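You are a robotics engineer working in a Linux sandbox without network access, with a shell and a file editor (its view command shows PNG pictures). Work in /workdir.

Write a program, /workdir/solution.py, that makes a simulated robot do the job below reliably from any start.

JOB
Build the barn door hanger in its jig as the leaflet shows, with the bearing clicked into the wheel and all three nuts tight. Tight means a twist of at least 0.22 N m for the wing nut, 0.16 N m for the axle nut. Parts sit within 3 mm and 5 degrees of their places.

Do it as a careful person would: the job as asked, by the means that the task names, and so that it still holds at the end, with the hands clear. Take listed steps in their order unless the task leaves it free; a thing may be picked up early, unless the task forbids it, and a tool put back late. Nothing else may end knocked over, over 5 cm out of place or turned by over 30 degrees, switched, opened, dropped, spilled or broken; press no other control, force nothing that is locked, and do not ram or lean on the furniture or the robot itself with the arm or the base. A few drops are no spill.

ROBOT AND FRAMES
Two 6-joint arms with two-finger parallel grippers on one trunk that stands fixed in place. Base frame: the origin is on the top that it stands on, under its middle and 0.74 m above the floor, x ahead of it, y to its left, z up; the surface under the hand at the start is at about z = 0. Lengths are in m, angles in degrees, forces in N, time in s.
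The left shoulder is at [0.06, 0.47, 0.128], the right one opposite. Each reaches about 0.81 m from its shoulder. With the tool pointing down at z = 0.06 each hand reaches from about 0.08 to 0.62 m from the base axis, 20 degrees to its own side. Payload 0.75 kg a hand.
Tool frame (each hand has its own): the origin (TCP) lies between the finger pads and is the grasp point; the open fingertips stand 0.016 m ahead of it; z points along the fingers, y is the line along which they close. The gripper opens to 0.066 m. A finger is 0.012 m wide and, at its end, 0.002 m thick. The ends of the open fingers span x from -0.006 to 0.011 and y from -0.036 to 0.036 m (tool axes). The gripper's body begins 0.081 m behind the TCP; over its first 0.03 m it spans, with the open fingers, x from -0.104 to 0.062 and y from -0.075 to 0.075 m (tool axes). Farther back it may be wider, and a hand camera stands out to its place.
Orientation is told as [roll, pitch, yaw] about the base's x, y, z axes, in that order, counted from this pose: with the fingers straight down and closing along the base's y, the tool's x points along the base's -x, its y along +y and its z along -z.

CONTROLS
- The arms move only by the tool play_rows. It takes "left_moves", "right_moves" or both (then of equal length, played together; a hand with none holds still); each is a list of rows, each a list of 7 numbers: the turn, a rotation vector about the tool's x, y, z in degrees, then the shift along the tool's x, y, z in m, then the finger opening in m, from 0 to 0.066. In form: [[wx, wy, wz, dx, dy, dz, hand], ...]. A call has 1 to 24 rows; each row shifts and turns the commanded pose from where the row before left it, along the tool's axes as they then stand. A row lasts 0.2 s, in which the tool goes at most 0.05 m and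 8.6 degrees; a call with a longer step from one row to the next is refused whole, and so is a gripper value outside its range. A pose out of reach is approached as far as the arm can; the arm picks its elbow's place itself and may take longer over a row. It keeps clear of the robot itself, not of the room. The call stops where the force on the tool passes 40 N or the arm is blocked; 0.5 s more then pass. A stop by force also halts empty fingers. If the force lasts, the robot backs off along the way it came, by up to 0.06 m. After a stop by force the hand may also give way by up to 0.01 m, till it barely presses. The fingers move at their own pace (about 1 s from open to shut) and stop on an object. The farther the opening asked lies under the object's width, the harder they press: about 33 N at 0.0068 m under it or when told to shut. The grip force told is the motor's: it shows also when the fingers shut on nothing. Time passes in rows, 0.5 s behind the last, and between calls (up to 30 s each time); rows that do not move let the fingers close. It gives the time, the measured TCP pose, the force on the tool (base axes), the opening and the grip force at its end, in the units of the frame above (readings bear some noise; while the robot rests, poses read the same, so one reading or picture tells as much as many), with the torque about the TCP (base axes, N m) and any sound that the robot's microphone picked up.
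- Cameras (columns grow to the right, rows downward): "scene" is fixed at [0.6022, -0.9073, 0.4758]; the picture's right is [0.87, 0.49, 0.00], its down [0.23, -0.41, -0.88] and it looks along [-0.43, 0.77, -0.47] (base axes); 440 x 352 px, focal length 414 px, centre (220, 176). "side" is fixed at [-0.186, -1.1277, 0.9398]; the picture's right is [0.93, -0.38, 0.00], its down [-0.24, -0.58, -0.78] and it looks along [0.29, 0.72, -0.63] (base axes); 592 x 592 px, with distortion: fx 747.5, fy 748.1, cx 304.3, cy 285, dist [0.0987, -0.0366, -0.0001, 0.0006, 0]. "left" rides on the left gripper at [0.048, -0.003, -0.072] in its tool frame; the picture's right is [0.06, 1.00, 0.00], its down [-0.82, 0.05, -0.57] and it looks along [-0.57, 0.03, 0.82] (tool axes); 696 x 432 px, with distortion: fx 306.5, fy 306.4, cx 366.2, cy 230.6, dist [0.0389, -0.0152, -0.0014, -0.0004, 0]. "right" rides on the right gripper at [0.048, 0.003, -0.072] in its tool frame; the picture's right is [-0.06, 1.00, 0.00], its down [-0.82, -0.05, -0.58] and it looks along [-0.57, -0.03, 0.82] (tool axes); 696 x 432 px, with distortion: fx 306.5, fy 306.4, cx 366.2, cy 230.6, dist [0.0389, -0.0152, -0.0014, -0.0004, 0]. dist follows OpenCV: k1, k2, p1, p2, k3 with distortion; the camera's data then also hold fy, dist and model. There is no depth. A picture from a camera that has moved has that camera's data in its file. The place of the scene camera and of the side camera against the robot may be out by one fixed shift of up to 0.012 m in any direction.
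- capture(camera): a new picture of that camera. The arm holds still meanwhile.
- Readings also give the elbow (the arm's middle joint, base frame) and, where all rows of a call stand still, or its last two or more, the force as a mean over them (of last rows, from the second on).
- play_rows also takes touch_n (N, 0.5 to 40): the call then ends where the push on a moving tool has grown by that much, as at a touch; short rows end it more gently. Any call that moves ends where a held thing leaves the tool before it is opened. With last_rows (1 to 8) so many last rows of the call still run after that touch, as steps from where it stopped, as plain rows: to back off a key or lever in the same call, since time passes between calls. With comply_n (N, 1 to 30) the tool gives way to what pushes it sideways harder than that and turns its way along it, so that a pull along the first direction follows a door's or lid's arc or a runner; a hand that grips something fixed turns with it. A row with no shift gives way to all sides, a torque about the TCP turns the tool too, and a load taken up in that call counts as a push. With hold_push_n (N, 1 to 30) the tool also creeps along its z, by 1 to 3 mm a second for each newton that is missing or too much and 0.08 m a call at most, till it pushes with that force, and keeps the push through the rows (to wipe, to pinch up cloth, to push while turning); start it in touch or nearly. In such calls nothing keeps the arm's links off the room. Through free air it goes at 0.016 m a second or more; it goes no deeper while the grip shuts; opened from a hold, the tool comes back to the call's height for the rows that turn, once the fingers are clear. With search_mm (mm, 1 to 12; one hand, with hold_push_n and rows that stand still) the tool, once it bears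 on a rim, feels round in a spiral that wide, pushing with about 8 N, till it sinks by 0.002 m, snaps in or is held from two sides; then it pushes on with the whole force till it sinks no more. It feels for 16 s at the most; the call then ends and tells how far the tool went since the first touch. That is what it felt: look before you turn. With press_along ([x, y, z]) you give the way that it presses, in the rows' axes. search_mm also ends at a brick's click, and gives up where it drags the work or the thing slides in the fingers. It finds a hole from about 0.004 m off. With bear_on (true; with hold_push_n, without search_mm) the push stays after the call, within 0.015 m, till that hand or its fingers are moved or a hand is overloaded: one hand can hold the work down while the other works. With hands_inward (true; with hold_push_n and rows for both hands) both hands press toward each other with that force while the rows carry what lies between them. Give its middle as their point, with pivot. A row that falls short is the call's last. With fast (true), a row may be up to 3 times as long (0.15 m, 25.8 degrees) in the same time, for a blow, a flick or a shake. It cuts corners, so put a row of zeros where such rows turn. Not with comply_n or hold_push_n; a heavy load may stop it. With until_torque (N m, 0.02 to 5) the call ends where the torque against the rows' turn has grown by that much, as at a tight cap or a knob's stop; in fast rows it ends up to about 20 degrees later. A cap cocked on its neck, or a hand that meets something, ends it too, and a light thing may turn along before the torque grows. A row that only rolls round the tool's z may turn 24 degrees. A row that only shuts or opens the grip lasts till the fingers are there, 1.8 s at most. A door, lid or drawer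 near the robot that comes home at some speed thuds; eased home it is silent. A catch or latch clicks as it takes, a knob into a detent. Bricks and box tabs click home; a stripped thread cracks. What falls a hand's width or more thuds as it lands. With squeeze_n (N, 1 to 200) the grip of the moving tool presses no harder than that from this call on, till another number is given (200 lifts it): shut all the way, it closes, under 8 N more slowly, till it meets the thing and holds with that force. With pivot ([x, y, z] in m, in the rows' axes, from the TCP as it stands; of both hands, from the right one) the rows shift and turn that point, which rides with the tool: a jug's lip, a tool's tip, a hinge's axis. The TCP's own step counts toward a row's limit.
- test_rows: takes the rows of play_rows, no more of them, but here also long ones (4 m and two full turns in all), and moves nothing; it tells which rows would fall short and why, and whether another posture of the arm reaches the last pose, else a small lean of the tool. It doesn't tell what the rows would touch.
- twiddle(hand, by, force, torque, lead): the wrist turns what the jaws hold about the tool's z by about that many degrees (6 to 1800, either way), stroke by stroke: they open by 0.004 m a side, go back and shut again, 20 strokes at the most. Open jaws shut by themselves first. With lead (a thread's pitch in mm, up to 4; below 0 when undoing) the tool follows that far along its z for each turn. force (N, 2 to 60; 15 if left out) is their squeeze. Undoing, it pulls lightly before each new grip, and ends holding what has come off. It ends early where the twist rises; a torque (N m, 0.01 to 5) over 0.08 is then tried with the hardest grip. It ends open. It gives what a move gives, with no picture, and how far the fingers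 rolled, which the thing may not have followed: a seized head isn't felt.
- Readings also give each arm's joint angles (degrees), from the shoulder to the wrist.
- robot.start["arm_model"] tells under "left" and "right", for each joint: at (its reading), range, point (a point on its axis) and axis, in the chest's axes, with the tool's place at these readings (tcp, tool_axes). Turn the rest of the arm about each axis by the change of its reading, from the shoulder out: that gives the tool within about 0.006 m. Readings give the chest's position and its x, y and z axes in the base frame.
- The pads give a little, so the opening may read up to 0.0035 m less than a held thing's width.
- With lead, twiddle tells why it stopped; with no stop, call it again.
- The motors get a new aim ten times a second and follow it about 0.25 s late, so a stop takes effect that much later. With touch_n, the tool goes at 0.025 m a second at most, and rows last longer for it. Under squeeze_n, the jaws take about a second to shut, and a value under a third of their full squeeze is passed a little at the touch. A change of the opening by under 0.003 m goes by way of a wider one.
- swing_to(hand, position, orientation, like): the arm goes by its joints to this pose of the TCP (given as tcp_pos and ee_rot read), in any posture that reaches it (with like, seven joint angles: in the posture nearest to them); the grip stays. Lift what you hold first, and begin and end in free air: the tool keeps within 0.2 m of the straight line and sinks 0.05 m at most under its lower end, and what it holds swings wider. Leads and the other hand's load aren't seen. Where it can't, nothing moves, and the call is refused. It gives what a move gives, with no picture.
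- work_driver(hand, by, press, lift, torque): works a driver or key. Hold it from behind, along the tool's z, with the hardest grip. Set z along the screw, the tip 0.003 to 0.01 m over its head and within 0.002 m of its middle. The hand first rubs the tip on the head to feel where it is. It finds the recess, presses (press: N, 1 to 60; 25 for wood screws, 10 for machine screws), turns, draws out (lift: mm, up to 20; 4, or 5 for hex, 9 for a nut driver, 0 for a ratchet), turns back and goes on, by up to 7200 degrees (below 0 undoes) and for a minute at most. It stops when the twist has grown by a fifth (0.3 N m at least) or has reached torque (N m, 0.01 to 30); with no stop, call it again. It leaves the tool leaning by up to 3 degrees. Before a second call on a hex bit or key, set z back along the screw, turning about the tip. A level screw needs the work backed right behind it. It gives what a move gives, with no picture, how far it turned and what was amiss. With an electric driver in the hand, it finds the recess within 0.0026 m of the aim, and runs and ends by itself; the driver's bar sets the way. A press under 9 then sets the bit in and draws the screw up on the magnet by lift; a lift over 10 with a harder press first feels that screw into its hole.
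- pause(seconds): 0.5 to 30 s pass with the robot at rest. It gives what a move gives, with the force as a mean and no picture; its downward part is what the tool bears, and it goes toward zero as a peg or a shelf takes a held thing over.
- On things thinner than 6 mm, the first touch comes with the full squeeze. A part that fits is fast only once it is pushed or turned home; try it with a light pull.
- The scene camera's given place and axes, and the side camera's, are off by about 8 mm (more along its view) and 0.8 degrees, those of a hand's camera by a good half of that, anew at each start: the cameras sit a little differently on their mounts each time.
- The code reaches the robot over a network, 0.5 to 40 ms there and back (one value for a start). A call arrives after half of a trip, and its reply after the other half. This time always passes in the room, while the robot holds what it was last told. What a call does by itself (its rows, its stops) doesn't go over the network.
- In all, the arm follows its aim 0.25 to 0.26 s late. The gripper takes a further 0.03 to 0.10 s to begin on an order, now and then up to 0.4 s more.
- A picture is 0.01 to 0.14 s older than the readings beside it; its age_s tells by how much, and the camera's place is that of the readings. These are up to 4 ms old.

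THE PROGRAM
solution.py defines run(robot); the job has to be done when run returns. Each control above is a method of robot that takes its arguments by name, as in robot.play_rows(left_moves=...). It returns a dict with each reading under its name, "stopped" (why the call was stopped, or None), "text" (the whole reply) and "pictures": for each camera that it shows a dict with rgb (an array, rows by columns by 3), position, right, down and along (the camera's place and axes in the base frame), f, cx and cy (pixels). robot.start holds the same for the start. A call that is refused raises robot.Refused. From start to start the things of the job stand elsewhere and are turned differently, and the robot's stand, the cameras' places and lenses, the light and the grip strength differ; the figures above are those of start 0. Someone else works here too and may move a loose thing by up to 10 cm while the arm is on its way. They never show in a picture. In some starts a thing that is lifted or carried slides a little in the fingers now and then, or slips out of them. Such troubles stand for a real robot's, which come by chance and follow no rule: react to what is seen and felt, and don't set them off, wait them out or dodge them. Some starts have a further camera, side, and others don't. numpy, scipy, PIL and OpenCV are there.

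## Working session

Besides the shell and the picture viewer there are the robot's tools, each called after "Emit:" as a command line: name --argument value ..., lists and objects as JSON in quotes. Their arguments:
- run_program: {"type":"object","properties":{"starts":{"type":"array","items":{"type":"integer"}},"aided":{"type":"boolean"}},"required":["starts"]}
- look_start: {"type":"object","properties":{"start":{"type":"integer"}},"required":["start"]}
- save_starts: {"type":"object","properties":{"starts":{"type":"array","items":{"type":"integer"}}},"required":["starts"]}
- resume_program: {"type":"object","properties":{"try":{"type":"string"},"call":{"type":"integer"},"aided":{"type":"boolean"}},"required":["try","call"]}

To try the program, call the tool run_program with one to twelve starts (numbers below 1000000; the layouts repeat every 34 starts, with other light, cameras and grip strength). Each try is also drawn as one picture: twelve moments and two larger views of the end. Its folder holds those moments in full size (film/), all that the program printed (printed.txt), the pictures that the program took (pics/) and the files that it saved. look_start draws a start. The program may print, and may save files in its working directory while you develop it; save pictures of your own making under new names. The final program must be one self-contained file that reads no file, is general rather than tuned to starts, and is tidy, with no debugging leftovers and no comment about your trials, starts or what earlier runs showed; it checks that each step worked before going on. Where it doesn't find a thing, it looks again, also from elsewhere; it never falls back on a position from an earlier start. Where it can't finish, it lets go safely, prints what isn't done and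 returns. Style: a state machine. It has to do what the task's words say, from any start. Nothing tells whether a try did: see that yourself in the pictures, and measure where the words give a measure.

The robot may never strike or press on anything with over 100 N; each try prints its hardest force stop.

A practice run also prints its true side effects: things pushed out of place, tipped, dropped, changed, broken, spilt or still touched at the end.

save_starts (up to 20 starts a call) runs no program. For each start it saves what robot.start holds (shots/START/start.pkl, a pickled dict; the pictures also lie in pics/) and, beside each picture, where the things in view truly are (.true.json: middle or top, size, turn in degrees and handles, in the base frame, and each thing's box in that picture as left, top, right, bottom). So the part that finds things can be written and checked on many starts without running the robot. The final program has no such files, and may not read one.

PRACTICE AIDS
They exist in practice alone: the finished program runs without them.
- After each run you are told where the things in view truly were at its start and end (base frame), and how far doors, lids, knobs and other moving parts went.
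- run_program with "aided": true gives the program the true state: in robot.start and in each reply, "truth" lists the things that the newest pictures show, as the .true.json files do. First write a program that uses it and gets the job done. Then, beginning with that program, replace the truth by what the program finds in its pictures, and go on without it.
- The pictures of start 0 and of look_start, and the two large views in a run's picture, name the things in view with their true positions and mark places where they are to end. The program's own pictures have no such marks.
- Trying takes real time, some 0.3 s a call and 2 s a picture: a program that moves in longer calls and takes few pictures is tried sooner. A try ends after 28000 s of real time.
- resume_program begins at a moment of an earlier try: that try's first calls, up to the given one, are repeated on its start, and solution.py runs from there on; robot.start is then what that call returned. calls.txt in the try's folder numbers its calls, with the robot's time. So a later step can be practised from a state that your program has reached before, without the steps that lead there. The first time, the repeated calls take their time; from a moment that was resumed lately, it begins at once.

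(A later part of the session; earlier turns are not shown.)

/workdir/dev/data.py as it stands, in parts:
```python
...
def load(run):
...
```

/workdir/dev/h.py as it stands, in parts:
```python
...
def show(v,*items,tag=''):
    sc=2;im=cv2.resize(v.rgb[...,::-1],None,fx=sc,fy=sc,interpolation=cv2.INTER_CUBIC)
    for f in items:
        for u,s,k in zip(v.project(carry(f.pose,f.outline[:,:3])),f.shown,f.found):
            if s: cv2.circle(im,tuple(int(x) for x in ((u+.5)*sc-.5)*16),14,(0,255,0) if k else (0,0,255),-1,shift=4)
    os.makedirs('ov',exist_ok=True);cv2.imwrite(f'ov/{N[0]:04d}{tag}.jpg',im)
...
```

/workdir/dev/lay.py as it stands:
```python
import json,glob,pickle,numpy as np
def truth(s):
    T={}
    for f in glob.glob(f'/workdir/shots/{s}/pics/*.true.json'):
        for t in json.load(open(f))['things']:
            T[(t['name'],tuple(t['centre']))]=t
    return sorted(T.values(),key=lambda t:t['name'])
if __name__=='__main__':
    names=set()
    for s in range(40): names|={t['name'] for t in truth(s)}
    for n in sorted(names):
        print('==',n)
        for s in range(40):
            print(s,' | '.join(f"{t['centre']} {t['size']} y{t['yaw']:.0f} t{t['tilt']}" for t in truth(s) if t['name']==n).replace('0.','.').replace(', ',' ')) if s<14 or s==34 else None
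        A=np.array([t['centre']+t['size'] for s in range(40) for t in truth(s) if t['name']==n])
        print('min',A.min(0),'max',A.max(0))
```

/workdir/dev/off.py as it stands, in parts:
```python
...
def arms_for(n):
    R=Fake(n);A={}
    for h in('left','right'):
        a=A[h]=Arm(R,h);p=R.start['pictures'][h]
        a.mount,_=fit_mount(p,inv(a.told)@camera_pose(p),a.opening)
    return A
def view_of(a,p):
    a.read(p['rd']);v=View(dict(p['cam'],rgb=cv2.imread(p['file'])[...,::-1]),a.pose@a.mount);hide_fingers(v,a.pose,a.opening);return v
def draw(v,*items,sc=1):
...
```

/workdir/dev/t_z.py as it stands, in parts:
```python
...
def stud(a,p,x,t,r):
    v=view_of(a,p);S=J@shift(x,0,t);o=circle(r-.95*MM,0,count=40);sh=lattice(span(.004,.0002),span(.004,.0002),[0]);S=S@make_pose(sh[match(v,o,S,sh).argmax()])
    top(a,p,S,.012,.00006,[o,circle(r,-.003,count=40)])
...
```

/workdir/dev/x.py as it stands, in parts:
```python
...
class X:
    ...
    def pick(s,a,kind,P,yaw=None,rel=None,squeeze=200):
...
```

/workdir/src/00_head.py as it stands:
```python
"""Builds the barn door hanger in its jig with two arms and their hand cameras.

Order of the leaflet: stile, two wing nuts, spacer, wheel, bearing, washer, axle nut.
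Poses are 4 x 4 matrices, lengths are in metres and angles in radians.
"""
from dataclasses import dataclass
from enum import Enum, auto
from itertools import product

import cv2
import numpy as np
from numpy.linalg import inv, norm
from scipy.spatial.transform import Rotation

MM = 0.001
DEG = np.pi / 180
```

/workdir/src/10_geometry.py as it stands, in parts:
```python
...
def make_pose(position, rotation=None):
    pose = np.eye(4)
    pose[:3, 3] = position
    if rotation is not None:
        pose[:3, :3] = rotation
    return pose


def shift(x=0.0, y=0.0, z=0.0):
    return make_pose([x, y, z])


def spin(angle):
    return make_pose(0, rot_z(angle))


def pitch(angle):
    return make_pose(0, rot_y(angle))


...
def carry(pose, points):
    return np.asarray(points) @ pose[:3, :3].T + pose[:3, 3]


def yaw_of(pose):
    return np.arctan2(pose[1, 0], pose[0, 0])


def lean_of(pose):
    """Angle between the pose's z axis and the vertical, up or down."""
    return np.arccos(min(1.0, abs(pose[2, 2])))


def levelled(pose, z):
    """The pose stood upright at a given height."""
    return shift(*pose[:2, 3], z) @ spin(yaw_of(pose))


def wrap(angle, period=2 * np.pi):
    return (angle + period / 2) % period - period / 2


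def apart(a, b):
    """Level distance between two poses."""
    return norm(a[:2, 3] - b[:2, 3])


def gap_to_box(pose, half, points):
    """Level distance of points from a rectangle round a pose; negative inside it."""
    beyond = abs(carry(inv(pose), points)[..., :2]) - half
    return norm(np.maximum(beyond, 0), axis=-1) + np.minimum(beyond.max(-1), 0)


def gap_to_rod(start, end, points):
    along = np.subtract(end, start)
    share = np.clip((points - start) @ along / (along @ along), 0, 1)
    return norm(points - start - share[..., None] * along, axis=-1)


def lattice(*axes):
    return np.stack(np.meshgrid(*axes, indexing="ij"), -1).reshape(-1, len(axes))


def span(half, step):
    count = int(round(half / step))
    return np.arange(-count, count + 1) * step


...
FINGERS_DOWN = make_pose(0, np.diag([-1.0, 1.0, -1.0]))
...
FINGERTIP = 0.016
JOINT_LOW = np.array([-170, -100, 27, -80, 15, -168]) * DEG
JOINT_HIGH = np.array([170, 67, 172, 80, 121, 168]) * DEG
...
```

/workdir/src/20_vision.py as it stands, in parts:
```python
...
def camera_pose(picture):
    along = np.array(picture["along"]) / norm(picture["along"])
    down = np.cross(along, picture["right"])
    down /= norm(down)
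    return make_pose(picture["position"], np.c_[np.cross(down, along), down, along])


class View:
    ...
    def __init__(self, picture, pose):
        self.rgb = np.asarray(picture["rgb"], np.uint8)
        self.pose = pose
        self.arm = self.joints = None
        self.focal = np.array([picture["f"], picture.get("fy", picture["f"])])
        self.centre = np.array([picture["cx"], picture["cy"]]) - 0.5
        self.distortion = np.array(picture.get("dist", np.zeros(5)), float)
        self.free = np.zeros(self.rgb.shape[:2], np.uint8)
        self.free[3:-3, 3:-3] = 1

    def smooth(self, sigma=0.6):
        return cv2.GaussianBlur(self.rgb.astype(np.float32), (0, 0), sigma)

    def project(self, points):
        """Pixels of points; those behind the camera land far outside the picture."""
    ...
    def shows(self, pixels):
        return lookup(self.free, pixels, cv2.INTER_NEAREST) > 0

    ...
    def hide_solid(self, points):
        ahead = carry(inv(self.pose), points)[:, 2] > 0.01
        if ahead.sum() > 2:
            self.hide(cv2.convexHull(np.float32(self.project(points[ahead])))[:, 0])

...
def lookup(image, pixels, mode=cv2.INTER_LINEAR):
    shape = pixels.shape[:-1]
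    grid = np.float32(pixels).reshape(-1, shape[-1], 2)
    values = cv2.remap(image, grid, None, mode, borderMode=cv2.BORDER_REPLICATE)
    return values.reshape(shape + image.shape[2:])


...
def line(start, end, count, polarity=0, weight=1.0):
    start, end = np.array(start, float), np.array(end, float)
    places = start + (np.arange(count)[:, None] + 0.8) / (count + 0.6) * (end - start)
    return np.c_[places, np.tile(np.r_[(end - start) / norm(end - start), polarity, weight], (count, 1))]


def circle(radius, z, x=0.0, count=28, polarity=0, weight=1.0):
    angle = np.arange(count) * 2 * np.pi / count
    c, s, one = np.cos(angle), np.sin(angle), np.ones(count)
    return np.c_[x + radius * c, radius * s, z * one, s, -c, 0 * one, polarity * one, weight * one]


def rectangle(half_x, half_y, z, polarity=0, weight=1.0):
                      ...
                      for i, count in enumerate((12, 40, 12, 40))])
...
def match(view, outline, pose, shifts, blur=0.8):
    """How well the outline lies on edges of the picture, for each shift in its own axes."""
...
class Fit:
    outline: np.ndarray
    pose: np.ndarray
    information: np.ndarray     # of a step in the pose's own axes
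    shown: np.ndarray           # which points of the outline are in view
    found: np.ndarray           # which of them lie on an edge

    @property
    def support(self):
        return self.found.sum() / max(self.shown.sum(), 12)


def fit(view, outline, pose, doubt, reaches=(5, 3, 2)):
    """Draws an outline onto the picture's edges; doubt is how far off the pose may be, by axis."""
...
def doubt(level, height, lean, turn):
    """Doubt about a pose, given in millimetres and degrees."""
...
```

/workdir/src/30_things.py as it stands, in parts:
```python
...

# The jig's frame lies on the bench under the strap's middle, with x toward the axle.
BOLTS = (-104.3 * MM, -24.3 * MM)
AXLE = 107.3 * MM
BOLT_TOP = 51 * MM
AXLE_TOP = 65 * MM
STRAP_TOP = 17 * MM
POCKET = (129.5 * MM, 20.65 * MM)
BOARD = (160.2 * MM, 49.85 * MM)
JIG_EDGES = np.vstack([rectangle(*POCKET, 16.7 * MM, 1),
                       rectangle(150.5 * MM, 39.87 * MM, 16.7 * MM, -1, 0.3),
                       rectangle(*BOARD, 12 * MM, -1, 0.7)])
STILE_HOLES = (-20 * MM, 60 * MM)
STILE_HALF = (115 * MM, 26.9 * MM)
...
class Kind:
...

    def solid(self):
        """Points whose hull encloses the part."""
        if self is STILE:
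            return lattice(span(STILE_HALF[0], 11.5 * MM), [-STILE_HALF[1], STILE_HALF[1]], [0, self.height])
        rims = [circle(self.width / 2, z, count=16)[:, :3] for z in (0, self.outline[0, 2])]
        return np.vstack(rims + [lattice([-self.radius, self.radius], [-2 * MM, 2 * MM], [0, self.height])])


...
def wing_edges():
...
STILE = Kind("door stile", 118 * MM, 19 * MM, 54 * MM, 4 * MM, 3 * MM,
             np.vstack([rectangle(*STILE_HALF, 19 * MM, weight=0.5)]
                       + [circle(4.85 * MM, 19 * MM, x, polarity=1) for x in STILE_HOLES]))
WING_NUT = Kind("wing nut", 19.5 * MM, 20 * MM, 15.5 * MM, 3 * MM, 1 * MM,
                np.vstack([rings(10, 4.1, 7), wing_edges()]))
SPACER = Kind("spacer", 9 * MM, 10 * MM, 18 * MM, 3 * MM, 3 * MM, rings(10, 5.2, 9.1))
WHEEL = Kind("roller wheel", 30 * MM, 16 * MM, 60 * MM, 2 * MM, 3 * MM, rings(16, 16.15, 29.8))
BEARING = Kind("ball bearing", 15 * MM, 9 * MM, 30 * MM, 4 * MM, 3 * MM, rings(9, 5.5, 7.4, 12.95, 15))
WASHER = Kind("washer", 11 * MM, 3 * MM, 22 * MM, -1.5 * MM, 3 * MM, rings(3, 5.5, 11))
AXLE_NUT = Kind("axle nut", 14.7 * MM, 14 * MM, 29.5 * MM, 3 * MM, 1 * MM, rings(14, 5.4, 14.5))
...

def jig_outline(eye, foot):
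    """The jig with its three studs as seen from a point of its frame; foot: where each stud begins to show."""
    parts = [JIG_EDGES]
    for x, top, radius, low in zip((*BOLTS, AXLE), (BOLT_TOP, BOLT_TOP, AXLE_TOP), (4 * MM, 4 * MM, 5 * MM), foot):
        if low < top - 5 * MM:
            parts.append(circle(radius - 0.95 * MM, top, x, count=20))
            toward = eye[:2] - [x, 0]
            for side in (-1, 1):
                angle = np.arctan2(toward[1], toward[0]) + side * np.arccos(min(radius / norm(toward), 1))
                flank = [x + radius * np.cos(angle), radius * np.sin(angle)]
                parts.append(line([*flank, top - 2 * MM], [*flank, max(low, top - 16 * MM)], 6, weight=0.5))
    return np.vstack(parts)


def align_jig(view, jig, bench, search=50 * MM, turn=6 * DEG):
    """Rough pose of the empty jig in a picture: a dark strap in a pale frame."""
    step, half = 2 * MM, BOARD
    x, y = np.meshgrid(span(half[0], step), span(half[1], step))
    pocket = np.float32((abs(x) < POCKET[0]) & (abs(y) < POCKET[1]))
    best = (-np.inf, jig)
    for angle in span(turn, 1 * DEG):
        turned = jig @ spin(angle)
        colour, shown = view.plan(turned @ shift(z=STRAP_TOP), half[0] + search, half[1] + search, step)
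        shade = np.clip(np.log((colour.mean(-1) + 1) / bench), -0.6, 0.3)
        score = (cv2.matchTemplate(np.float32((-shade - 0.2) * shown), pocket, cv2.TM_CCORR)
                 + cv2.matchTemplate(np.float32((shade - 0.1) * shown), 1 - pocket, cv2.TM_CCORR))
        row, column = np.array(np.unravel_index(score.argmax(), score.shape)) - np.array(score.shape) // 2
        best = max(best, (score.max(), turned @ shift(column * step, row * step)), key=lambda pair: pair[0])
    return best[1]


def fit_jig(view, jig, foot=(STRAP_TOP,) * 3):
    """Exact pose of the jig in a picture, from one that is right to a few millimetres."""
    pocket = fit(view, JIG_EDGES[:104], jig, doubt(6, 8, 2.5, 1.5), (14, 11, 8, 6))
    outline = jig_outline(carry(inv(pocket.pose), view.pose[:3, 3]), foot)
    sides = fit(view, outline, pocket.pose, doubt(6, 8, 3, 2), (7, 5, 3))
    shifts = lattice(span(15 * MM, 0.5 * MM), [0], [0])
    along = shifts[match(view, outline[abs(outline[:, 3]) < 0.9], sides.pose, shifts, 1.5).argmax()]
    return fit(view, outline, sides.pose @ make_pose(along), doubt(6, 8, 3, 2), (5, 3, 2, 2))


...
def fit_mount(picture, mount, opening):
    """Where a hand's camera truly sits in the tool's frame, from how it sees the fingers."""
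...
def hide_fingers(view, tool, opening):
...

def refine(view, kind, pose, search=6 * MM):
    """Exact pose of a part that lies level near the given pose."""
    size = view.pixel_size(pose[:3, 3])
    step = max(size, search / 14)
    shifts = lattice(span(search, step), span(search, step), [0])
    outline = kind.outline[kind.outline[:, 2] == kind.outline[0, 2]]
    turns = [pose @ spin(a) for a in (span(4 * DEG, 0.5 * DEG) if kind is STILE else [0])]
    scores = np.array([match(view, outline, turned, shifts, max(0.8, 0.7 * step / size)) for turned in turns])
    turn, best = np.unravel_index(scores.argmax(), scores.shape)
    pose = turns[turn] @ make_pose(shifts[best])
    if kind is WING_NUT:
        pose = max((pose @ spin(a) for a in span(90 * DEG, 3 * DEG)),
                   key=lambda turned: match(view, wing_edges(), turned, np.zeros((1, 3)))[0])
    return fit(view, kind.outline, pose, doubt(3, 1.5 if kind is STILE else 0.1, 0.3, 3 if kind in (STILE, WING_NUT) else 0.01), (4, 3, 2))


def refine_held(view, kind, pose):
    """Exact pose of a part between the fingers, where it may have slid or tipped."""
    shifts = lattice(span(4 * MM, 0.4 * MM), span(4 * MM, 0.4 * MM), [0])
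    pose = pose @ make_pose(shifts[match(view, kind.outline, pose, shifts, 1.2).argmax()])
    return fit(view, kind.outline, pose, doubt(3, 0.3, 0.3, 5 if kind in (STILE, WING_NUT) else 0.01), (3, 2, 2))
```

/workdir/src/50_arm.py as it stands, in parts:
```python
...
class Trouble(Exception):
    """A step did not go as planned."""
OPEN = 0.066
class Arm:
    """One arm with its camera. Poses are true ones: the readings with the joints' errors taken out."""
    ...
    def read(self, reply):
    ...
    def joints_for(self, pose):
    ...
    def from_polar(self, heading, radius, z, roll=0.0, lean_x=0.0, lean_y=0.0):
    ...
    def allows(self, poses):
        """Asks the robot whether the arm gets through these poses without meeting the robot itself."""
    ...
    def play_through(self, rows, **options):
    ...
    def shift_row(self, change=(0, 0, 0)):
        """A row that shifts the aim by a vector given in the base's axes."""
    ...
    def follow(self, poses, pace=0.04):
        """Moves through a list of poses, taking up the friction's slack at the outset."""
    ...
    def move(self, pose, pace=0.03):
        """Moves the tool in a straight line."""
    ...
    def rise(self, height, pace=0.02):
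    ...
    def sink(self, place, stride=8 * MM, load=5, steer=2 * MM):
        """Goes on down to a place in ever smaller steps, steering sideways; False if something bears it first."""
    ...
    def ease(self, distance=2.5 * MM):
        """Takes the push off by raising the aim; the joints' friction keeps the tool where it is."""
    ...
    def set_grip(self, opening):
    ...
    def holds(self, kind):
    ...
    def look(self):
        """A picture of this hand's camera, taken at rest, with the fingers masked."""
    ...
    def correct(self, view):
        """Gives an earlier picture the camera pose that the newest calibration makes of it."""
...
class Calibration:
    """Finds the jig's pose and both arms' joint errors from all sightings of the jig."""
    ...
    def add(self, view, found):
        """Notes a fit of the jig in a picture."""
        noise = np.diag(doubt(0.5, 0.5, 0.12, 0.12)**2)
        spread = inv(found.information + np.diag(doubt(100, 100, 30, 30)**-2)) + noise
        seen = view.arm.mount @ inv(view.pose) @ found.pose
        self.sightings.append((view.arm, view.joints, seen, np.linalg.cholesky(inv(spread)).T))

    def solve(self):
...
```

View /workdir/dev/m.png

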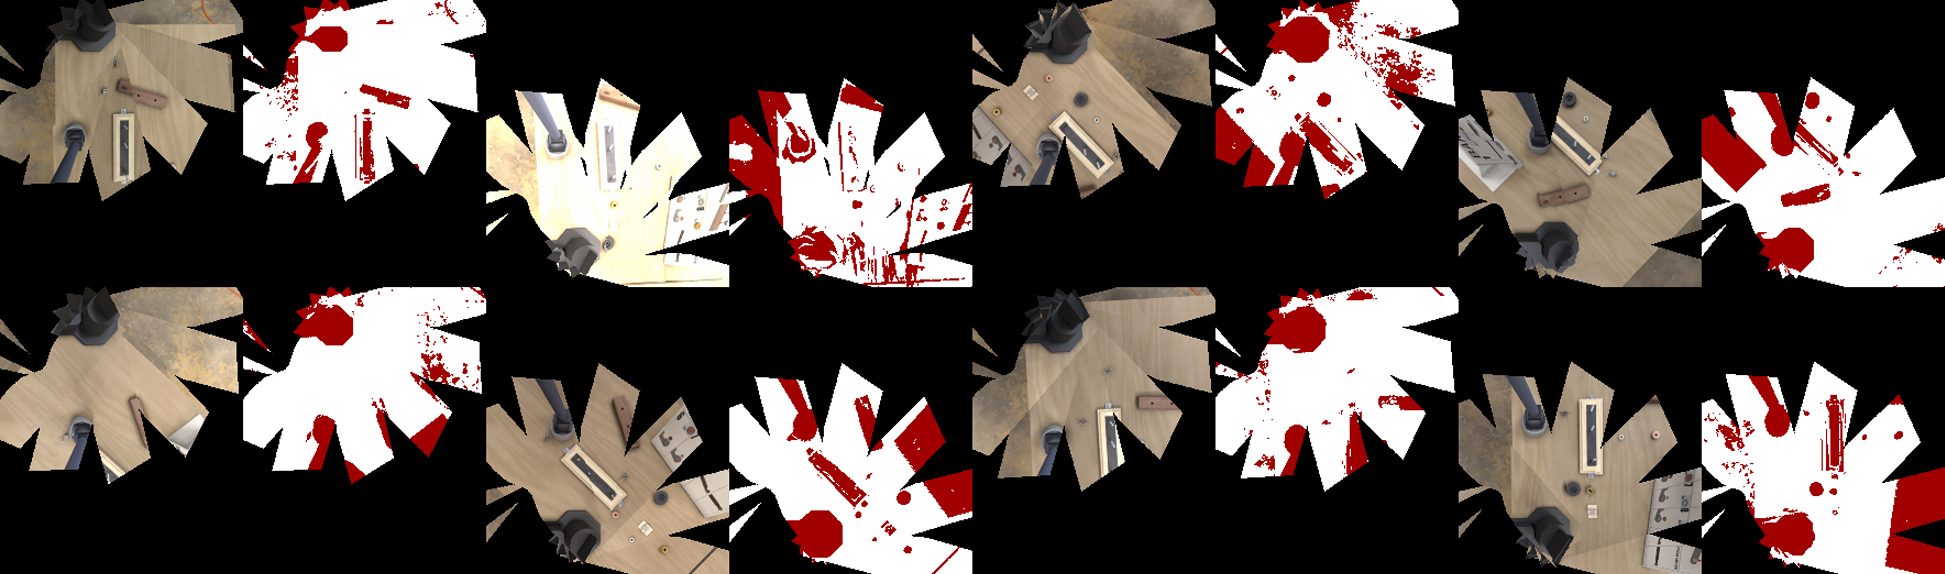

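```bash
cd /workdir && python3 - <<'E'
s=open('src/30_things.py').read()
s=s.replace('''    def solid(self):''','''    @property
    def half(self):
        """Half the length and width of what it covers."""
        return STILE_HALF if self is STILE else (self.radius, self.width / 2)

    def solid(self):''')
s=s.replace('''

def jig_outline(''','''


@dataclass(eq=False)
class Part:
    """A part that lies loose."""
    kind: Kind
    pose: np.ndarray
    likeness: float = 1.0


@dataclass(frozen=True, eq=False)
class Step:
    """One part of the leaflet's order, and its place in the jig."""
    name: str
    kind: Kind
    studs: tuple
    x: float
    seat: float             # height of its underside in the end
    let_go: float           # height at which the fingers let go of it
    lead: float = 0.0       # of a nut's thread

    @property
    def top(self):
        return STUDS[self.studs[0]].top


STEPS = (Step("door stile", STILE, (0, 1), STUDS[0].x - STILE_HOLES[0], 17 * MM, 19 * MM),
         Step("outer wing nut", WING_NUT, (0,), STUDS[0].x, 36 * MM, 36 * MM, 1.25 * MM),
         Step("inner wing nut", WING_NUT, (1,), STUDS[1].x, 36 * MM, 36 * MM, 1.25 * MM),
         Step("spacer", SPACER, (2,), STUDS[2].x, 17 * MM, 20 * MM),
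         Step("roller wheel", WHEEL, (2,), STUDS[2].x, 27 * MM, 30 * MM),
         Step("ball bearing", BEARING, (2,), STUDS[2].x, 36 * MM, 41.5 * MM),
         Step("washer", WASHER, (2,), STUDS[2].x, 45 * MM, 49.5 * MM),
         Step("axle nut", AXLE_NUT, (2,), STUDS[2].x, 48.5 * MM, 48.5 * MM, 1.5 * MM))


def jig_outline(''')
s=s.replace('''# The jig's frame lies on the bench under the strap's middle, with x toward the axle.
BOLTS = (-104.3 * MM, -24.3 * MM)
AXLE = 107.3 * MM
BOLT_TOP = 51 * MM
AXLE_TOP = 65 * MM
''','''@dataclass(frozen=True)
class Stud:
    x: float
    radius: float
    top: float


# The jig's frame lies on the bench under the strap's middle, with x toward the axle.
STUDS = (Stud(-104.3 * MM, 4 * MM, 51 * MM), Stud(-24.3 * MM, 4 * MM, 51 * MM), Stud(107.3 * MM, 5 * MM, 65 * MM))
''')
s=s.replace("BOARD = (160.2 * MM, 49.85 * MM)\n","BOARD = (160.2 * MM, 49.85 * MM)\nJIG_HALF = (190 * MM, 50 * MM)\nRIDGE_TOP = 13 * MM\nBLOCK_HALF = (20 * MM, 30 * MM)\n")
a=s.index('def jig_outline(');b=s.index('def align_jig')
s=s[:a]+'''def stud_outline(view, jig, stud, foot=STRAP_TOP):
    """A stud's top and flanks as a picture shows them, down to its foot at most."""
    toward = carry(inv(jig), view.pose[:3, 3])[:2] - [stud.x, 0]
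    parts = [circle(stud.radius - 0.95 * MM, stud.top, stud.x, count=20)]
    for side in (-1, 1):
        angle = np.arctan2(toward[1], toward[0]) + side * np.arccos(min(stud.radius / norm(toward), 1))
        flank = [stud.x + stud.radius * np.cos(angle), stud.radius * np.sin(angle)]
        parts.append(line([*flank, stud.top - 2.7 * MM], [*flank, max(foot, stud.top - 16 * MM)], 6, weight=0.5))
    return np.vstack(parts)


def jig_outline(view, jig):
    return np.vstack([JIG_EDGES] + [stud_outline(view, jig, stud) for stud in STUDS])


'''+s[b:]
s=s.replace("def align_jig(view, jig, bench, search=50 * MM, turn=6 * DEG):","def align_jig(view, jig, search=50 * MM, turn=6 * DEG, step=2 * MM):")
s=s.replace('"""Rough pose of the empty jig in a picture: a dark strap in a pale frame."""\n    step, half = 2 * MM, BOARD\n','"""Score and rough pose of the empty jig in a picture: a dark strap in a pale frame."""\n    half, bench = BOARD, view.arm.bench.mean()\n')
s=s.replace("for angle in span(turn, 1 * DEG):\n        turned = jig","for angle in span(turn, step / POCKET[0]):\n        turned = jig")
s=s.replace("    return best[1]\n","    return best[0] / pocket.size, best[1]\n")
s=s.replace("def fit_jig(view, jig, foot=(STRAP_TOP,) * 3):","def fit_jig(view, jig):").replace("outline = jig_outline(carry(inv(pocket.pose), view.pose[:3, 3]), foot)","outline = jig_outline(view, pocket.pose)")
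open('src/30_things.py','w').write(s)
E
cat > src/40_finding.py <<'E'
# ---------------------------------------------------------- finding things

def bench_colour(views):
    """The commonest colour between an arm and the middle of the bench."""
    between = shift(0.2, views[0].arm.shoulder[1] / 2)
    plans = [view.plan(between, 0.15, 0.2, 5 * MM) for view in views]
    return np.median(np.vstack([colour[shown] for colour, shown in plans]), 0)


def tints(colour, bench):
    """Lightness, redness and blueness against the bench."""
    ratio = np.log(colour + 4) - np.log(bench + 4)
    return ratio.mean(-1), ratio[..., 0] - ratio[..., 1], ratio[..., 2] - ratio[..., 1]


def bare_bench(view, pose, half, step):
    colour, shown = view.plan(pose, half, half, step)
    light, red, blue = tints(colour, view.arm.bench)
    return shown & (abs(light) < 0.4) & (abs(red) < 0.06) & (abs(blue) < 0.09)


def find_jig(views):
    """The picture that shows the jig best, and the jig's rough pose in it, either way round."""
    found = [(*align_jig(view, levelled(view.pose, 0), 0.4, 90 * DEG, 7 * MM), view) for view in views]
    score, jig, view = max(found, key=lambda entry: entry[0])
    return view, align_jig(view, jig)[1]


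def right_way_round(view, jig):
    """The jig's pose or its half turn, whichever has its studs where the picture shows them."""
    def score(pose):
        studs = np.vstack([stud_outline(view, pose, stud) for stud in STUDS])
        return match(view, studs, pose, lattice(span(3 * MM, 0.5 * MM), span(2 * MM, 0.5 * MM), [0])).max()

    return max(jig, jig @ spin(np.pi), key=score)


def block_turn(view, pose):
    """The washer's pose turned so that its x runs along the ridge of the block under it."""
    outline = np.vstack([rectangle(20 * MM, 7 * MM, 0), rectangle(*BLOCK_HALF, -9 * MM)])
    shifts = lattice(span(2 * MM, 1 * MM), span(2 * MM, 1 * MM), [0])
    return max((pose @ spin(angle) for angle in span(90 * DEG, 2 * DEG)),
               key=lambda turned: match(view, outline, turned, shifts, 1.2).max())


def sight_studs(view, jig, step, mounted):
    """The jig's pose in a close picture, made to fit a step's studs above all; None if they don't show."""
    free = view.free.copy()
    for done in mounted:
        view.hide_solid(carry(jig @ shift(done.x, 0, done.seat), done.kind.solid()))
    edges = fit(view, JIG_EDGES, jig, doubt(2, 1, 0.3, 0.3), (7, 5, 3, 2))
    view.free = free
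    outline = np.vstack([stud_outline(view, edges.pose, STUDS[i], step.seat) for i in step.studs])
    shifts = lattice(span(3 * MM, 0.3 * MM), span(3 * MM, 0.3 * MM), [0])
    scores = match(view, outline, edges.pose, shifts) * (1 - (norm(shifts, axis=1) / (9 * MM))**2)
    studs = fit(view, outline, edges.pose @ make_pose(shifts[scores.argmax()]), doubt(1, 0.05, 0.01, 0.01), (2, 2))
    return studs.pose if studs.support > 0.35 else edges.pose if edges.support > 0.4 else None


def find_on_stud(view, jig, step):
    """A step's part on its studs, at whatever height, or None."""
    kind, seat = step.kind, jig @ shift(step.x, 0, step.seat)
    outline = kind.outline[kind.outline[:, 2] == kind.outline[0, 2]]
    play = span(0.5 * MM, 0.5 * MM)
    shifts = lattice(play, play, np.arange(-3 * MM, step.top - step.seat + 2 * MM, 0.5 * MM))
    pose = seat @ make_pose(shifts[match(view, outline, seat, shifts).argmax()])
    found = fit(view, kind.outline, wing_turn(view, pose) if kind is WING_NUT else pose,
                doubt(0.3, 1, 0.01, 3 if kind is WING_NUT else 0.3), (2, 2))
    return found if found.support > 0.33 else None
E
python3 - <<'E'
s=open('/workdir/src/30_things.py').read()
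s=s.replace('''        pose = max((pose @ spin(a) for a in span(90 * DEG, 3 * DEG)),
                   key=lambda turned: match(view, wing_edges(), turned, np.zeros((1, 3)))[0])
''','''        pose = wing_turn(view, pose)
''')
s=s.replace('''def refine(view''','''def wing_turn(view, pose):
    return max((pose @ spin(angle) for angle in span(90 * DEG, 3 * DEG)),
               key=lambda turned: match(view, wing_edges(), turned, np.zeros((1, 3)))[0])


def refine(view''')
s=s.replace("doubt(3, 0.3, 0.3, 5 if kind","doubt(3, 0.1, 0.01, 5 if kind")
open('/workdir/src/30_things.py','w').write(s)
s=open('/workdir/src/20_vision.py').read()
s=s.replace('''        return cv2.GaussianBlur(self.rgb.astype(np.float32), (0, 0), sigma)
''','''        if self.blurred[0] != sigma:
            self.blurred = (sigma, cv2.GaussianBlur(self.rgb.astype(np.float32), (0, 0), sigma))
        return self.blurred[1]
''').replace("        self.free[3:-3, 3:-3] = 1\n","        self.free[3:-3, 3:-3] = 1\n        self.blurred = (None, None)\n")
open('/workdir/src/20_vision.py','w').write(s)
E
cat > src/60_room.py <<'E'
# ------------------------------------------------- the room and ways in it

POLE = np.array([[0.005, 0, 0.03], [-0.17, 0, 0.5]])
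HAND_BALLS = np.array([[0, 0, -0.04, 0.04], [0, 0.04, -0.1, 0.037], [0, -0.04, -0.1, 0.037], [0.03, 0, -0.095, 0.033],
                       [-0.093, 0, -0.12, 0.035], [0, 0, -0.17, 0.04], [0, 0, -0.22, 0.04]])
LONGEST_STRETCH = 0.596
TALL = 0.28                 # nothing on the bench stands higher
HOVER = 40 * MM
MAP_HALF, MAP_STEP = 0.9, 0.01


class Room:
    """What is known of the bench: the jig, the loose parts, and where something tall may stand."""

    def __init__(self, arms):
        self.arms = arms
        self.jig = None
        self.parts = []
        self.bare = self.open = None

    def chart(self, views):
        """Maps the distance to anything that is not bare bench, and to any large patch of that."""
        def distances(blocked):
            outside, inside = (cv2.distanceTransform(np.uint8(mask), cv2.DIST_L2, 5) for mask in (~blocked, blocked))
            return (outside - inside) * MAP_STEP

        covered = ~np.any([bare_bench(view, np.eye(4), MAP_HALF, MAP_STEP) for view in views], 0)
        x, y = np.meshgrid(span(MAP_HALF, MAP_STEP), span(MAP_HALF, MAP_STEP))
        cells = np.stack([x, y, 0 * x], -1)
        known = (gap_to_box(self.jig, JIG_HALF, cells) < 0.03) | (norm(cells, axis=-1) < 0.1)
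        for arm in self.arms:
            known |= norm((cells - arm.shoulder)[..., :2], axis=-1) < 0.14
        disc = cv2.getStructuringElement(cv2.MORPH_ELLIPSE, (9, 9))
        self.bare = distances(covered)
        self.open = distances(cv2.morphologyEx(np.uint8(covered & ~known), cv2.MORPH_OPEN, disc) > 0)

    @staticmethod
    def read_map(chart, points):
        return lookup(chart, (points[:, :2] + MAP_HALF) / MAP_STEP)

    def risk(self, pose):
        """How near a hand at this pose comes to the pole, the arms' feet, tall things and the bench."""
        centres, radii = carry(pose, HAND_BALLS[:, :3]), HAND_BALLS[:, 3]
        pole = gap_to_rod(*POLE, centres) - np.interp(centres[:, 2], [0.06, 0.14], [0.05, 0.028]) - radii
        feet = np.min([gap_to_rod(arm.shoulder * [1, 1, 0], arm.shoulder, centres) for arm in self.arms], 0)
        tall = np.maximum(self.read_map(self.open, centres), centres[:, 2] - TALL) - radii
        low = (centres[:, 2] - radii)[1:] - 0.05 * (gap_to_box(self.jig, JIG_HALF, centres[1:]) < 0.02)
        gaps = np.r_[pole - 0.03, feet - 0.06 - radii, np.maximum(tall, -0.05) / 2, low - 0.035]
        return np.square(np.minimum(gaps, 0) / 0.015).sum()

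    def gaps(self, points, skip=None):
        """Level distance of points from the jig and the loose parts."""
        boxes = [(self.jig, JIG_HALF)] + [(part.pose, (0.03, 0.03) if part.kind is WASHER else part.kind.half)
                                          for part in self.parts if part is not skip]
        return np.min([gap_to_box(pose, half, points) for pose, half in boxes], 0)

    def headroom(self, point, radius):
        """The height at which a thing of that radius passes over all that lies round a point."""
        gap = gap_to_box(self.jig, (0.115, 0), point) - radius
        return np.interp(gap, [0.04, 0.09], [80 * MM, 42 * MM])

    def route(self, arm, goal, hang=FINGERTIP, radius=0.05):
        """Poses that lead round the shoulder to a goal, for a tool with something hanging under it."""
        start, end = arm.polar(arm.pose), arm.polar(goal)
        ways = [self.way(arm, [start, end], hang, radius)]
        for via in (0.36, 0.27):
            corners = [np.r_[corner[0], np.clip(corner[1], 0.22, via), corner[2:]] for corner in (start, end)]
            ways.append(self.way(arm, [start, *corners, end], hang, radius))
        return min(ways, key=lambda way: max(map(self.risk, way)) + 0.01 * len(way)) + [goal]

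    def way(self, arm, corners, hang, radius):
        scales = np.array([0.08, 0.038, 0.038, 7.5 * DEG, 6 * DEG, 6 * DEG])
        legs = [np.linspace(a, b, int((abs(b - a) / scales).max()) + 1, endpoint=False)
                for a, b in zip(corners, corners[1:])]
        poses = []
        for polar in np.vstack(legs + [corners[-1]]):
            polar[2] = max(polar[2], hang + self.headroom(arm.from_polar(*polar)[:3, 3], radius))
            while arm.stretch(arm.from_polar(*polar)) > LONGEST_STRETCH:
                polar[1] -= 2 * MM
            poses.append(arm.from_polar(*polar))
        return poses


@dataclass
class Option:
    """A tool pose for some purpose, and how awkward it is."""
    cost: float
    arm: Arm
    pose: np.ndarray
    stroke: float = 0.0     # how far the wrist may roll from it


def ranked(options):
    return sorted(options, key=lambda option: option.cost)


def awkwardness(room, arm, pose):
    """Infinite beyond the arm's reach; else it grows near obstacles, at full stretch and with the wrist's roll."""
    joints, stretch = arm.joints_for(pose), arm.stretch(pose)
    if stretch > LONGEST_STRETCH or (joints < JOINT_LOW).any() or (joints > JOINT_HIGH).any():
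        return np.inf
    return room.risk(pose) + (max(stretch - 0.57, 0) / 0.026)**2 + 0.08 * abs(joints[5])


def viewpoints(room, arm, target, distance, yaw):
    """Tool poses from which the hand's camera sees a point, as near to a distance and yaw as can be."""
    sight = np.array([-np.sin(17 * DEG), 0, np.cos(17 * DEG)])
    heading = arm.heading(make_pose(target))
    options = []
    for lean, turn, farther in product(np.arange(5) * 12 * DEG, span(180 * DEG, 30 * DEG), (0, 0.05, 0.12, 0.2)):
        pose = (make_pose(target) @ spin(heading) @ pitch(-lean) @ spin(yaw + turn - heading) @ FINGERS_DOWN
                @ make_pose(-arm.mount[:3, 3] - (distance + farther) * sight))
        if pose[2, 3] > 0.095:
            options.append(Option(awkwardness(room, arm, pose) + lean + abs(turn) + 6 * farther, arm, pose))
    return ranked(option for option in options if option.cost < 12)


def grasp_pose(part, turn, lean):
    """The tool round a part, turned against it and leaning about the line along which the fingers close."""
    kind = part.kind
    return (part.pose @ shift(z=kind.tip + 3 * MM * abs(np.sin(lean))) @ spin(turn) @ FINGERS_DOWN @ pitch(lean)
            @ shift(-kind.ahead, 0, -FINGERTIP))


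def approach_opening(kind):
    return min(OPEN, kind.width + 16 * MM)


def grasps(room, arm, part):
    kind = part.kind
    if kind in (STILE, WING_NUT):
        turns = [0, np.pi]
    elif kind is WASHER and part.pose[2, 3] > 0:
        turns = np.add.outer([0, np.pi], span(20 * DEG, 10 * DEG)).ravel()
    else:
        turns = np.arange(24) * 15 * DEG
    reach = approach_opening(kind) / 2
    fingers = lattice([-5 * MM, 11 * MM], [-reach - 8 * MM, -reach, reach, reach + 8 * MM], [FINGERTIP])
    options = []
    for turn, lean in product(turns, span(40 * DEG, 10 * DEG)):
        pose = grasp_pose(part, turn, lean)
        cost = max(awkwardness(room, arm, pose), awkwardness(room, arm, pose @ shift(z=-HOVER)))
        if cost < np.inf:
            crowding = np.clip(5 * MM - room.gaps(carry(pose, fingers), part), 0, 15 * MM).sum() / (8 * MM)
            askew = 3 * abs(wrap(turn, np.pi)) if kind is WASHER else 0
            options.append(Option(cost + crowding + askew + 5 * abs(lean), arm, pose))
    return ranked(options)


def beside(tool, step, hold):
    """From a tool pose that has the held part on its studs, one from which the camera sees past the part."""
    aside = shift(-step.kind.width / 2 - 2 * MM)
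    if step.kind is STILE:
        aside = shift(carry(hold, [STILE_HOLES[0], 0, 0])[0] - 20 * MM, -50 * MM)
    change = (tool @ aside)[:3, 3] - tool[:3, 3]
    return shift(*change[:2], 20 * MM) @ tool


def mounts(room, arm, step, hold):
    """Tool poses that bring a held part over its studs; for a nut, each is the outset of a stroke."""
    place = room.jig @ shift(step.x, 0, step.top)
    if step.lead and lean_of(hold) > 4 * DEG:
        return []
    if step.kind is STILE:
        poses = [place @ inv(hold)]
    else:
        straight = arm.polar(place @ inv(hold))[3]
        poses = [place @ spin(straight - roll) @ inv(hold) for roll in span(160 * DEG, 10 * DEG)]
    costs = [awkwardness(room, arm, shift(z=12 * MM) @ pose) for pose in poses]
    strokes = {WING_NUT: [22], AXLE_NUT: [30, 24, 18, 12, 6]}.get(step.kind, [0])
    options = []
    for i, pose in enumerate(poses):
        looking = awkwardness(room, arm, beside(pose, step, hold)) if costs[i] < np.inf else np.inf
        options += [Option(max(looking, *costs[i:i + count + 1]) + 0.04 * (strokes[0] - count), arm, pose,
                           count * 10 * DEG) for count in strokes if i + count < len(poses)]
    return ranked(option for option in options if option.cost < 12)


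def picks(room, step, part):
    """Grasps of a part, each with the cost of mounting it or else of setting it down on the way."""
    options = []
    for arm in room.arms:
        for grasp in grasps(room, arm, part)[:6]:
            onward = mounts(room, arm, step, inv(grasp.pose) @ part.pose)
            options.append(Option(grasp.cost + min([RELAY_COST] + [o.cost for o in onward[:1]]), arm, grasp.pose))
    return ranked(options)


def relays(room, arm, step, hold):
    """Tool poses that set a held part down on bare bench where it can be taken up well for its step."""
    kind, held = step.kind, arm.pose @ hold
    place = room.jig @ shift(step.x)
    taker = min(room.arms, key=lambda one: one.stretch(place @ FINGERS_DOWN))
    outline = lattice(span(kind.half[0], kind.half[0] / 4), span(kind.half[1], kind.half[1]), [0])
    options = []
    for x, y in lattice(span(0.6, 0.03), span(0.6, 0.03)):
        radius = norm([x, y] - taker.shoulder[:2])
        if not 0.2 < radius < 0.555 or norm([x, y] - arm.shoulder[:2]) > 0.7:
            continue
        for yaw in np.arange(12) * 30 * DEG:
            spot = shift(x, y) @ spin(yaw)
            points = carry(spot, outline)
            gap = min(room.gaps(points).min(), room.read_map(room.bare, points).min() + 0.01)
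            if gap > 0.02:
                taking = min(awkwardness(room, taker, grasp_pose(Part(kind, spot), turn, 0)) for turn in (0, np.pi))
                cost = (awkwardness(room, arm, shift(z=HOVER) @ spot @ inv(hold)) + taking + 0.03 / gap
                        + 2 * apart(spot, held))
                options.append(Option(cost, arm, spot @ inv(hold)))
    best = ranked(option for option in options if option.cost < np.inf)[:12]
    for option in best:
        option.cost += min([20] + [pick.cost for pick in picks(room, step, Part(kind, option.pose @ hold))])
    return ranked(best)
E
sed -i 's/^HOVER = 40 \* MM/HOVER = 40 * MM\nRELAY_COST = 4/' src/60_room.py
cat > src/70_job.py <<'E'
# ----------------------------------------------------------------- the job

class State(Enum):
    SURVEY = auto()         # photograph the whole bench
    CALIBRATE = auto()      # find the jig and the arms' errors
    TAKE_STOCK = auto()     # find the loose parts in the survey
    CHOOSE = auto()         # choose a part, an arm and a grasp
    APPROACH = auto()       # look at the part from close by
    SEARCH = auto()         # look round for a part that is not where it was
    GRASP = auto()
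    RELAY = auto()          # set the part down where it can be taken up better
    AIM = auto()            # measure the stud and the held part
    INSERT = auto()
    SCREW = auto()
    TIGHTEN = auto()
    RELEASE = auto()
    CHECK = auto()          # see whether the part has reached its seat
    CLICK = auto()          # press the bearing home
    REGRIP = auto()         # take hold of a part that is on its stud
    RECOVER = auto()
    FINISH = auto()
    DONE = auto()


class Hopeless(Exception):
    """The job cannot be finished."""


class Job:
    """The state machine. Each state is a method of its name that returns the next state."""

    VISITS = {State.SURVEY: 4, State.APPROACH: 16, State.AIM: 10, State.CLICK: 4, State.REGRIP: 4, State.RECOVER: 12}

    def __init__(self, robot):
        self.robot = robot
        self.arms = [Arm(robot, side) for side in ("left", "right")]
        self.room = Room(self.arms)
        self.calibration = None
        self.views = []
        self.done = []
        self.visits = Counter()
        self.arm = self.arms[0]
        self.part = None        # the loose part in question
        self.plan = None        # the option being carried out
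        self.hold = None        # the held part's pose in the tool's frame
        self.place = None       # where the part sits on top of its studs
        self.on_stud = False    # whether the hand is down at a stud
        self.tight = False
        self.lost_at = None
        for arm in self.arms:
            picture = robot.start["pictures"][arm.side]
            arm.mount, _ = fit_mount(picture, inv(arm.told) @ camera_pose(picture), arm.opening)

    @property
    def step(self):
        return STEPS[len(self.done)]

    def run(self, state=State.SURVEY):
        while state is not State.DONE:
            try:
                self.visits[state] += 1
                if self.visits[state] > self.VISITS.get(state, np.inf):
                    raise Hopeless(f"too many tries to {state.name.lower()}")
                state = getattr(self, state.name.lower())()
            except (Trouble, self.robot.Refused) as trouble:
                print(f"{state.name.lower()}: {trouble}")
                state = State.RECOVER
            except Hopeless as reason:
                print(f"giving up at the {self.step.name}: {reason}")
                state = State.FINISH

    # Moving about

    def park(self, arm):
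        polar = arm.polar(arm.pose)
        rest = arm.from_polar(-10 * DEG * arm.inward, 0.27, 0.32, np.clip(polar[3], -90 * DEG, 90 * DEG))
        if norm(rest[:3, 3] - arm.pose[:3, 3]) > 0.06:
            arm.follow(self.room.route(arm, rest))

    def route(self, arm, goal):
        if self.hold is None:
            return self.room.route(arm, goal)
        return self.room.route(arm, goal, arm.pose[2, 3] - (arm.pose @ self.hold)[2, 3], self.step.kind.radius)

    def first_allowed(self, options, poses_of=lambda option: [option.pose]):
        """The best option whose poses, and the way to them, are free of the robot itself."""
        for option in options[:12]:
            first, *rest = poses_of(option)
            if option.arm.allows(self.route(option.arm, first) + rest):
                return option
        return None

    def travel(self, arm, goal):
        if arm is not self.arm:
            self.park(self.arm)
            self.arm = arm
        arm.follow(self.route(arm, goal), 0.045 if self.hold is None else 0.03)
        if norm(arm.pose[:3, 3] - goal[:3, 3]) > 20 * MM:
            raise Trouble("the arm fell short of its goal")

    def look_at(self, target, distance, yaw, arms):
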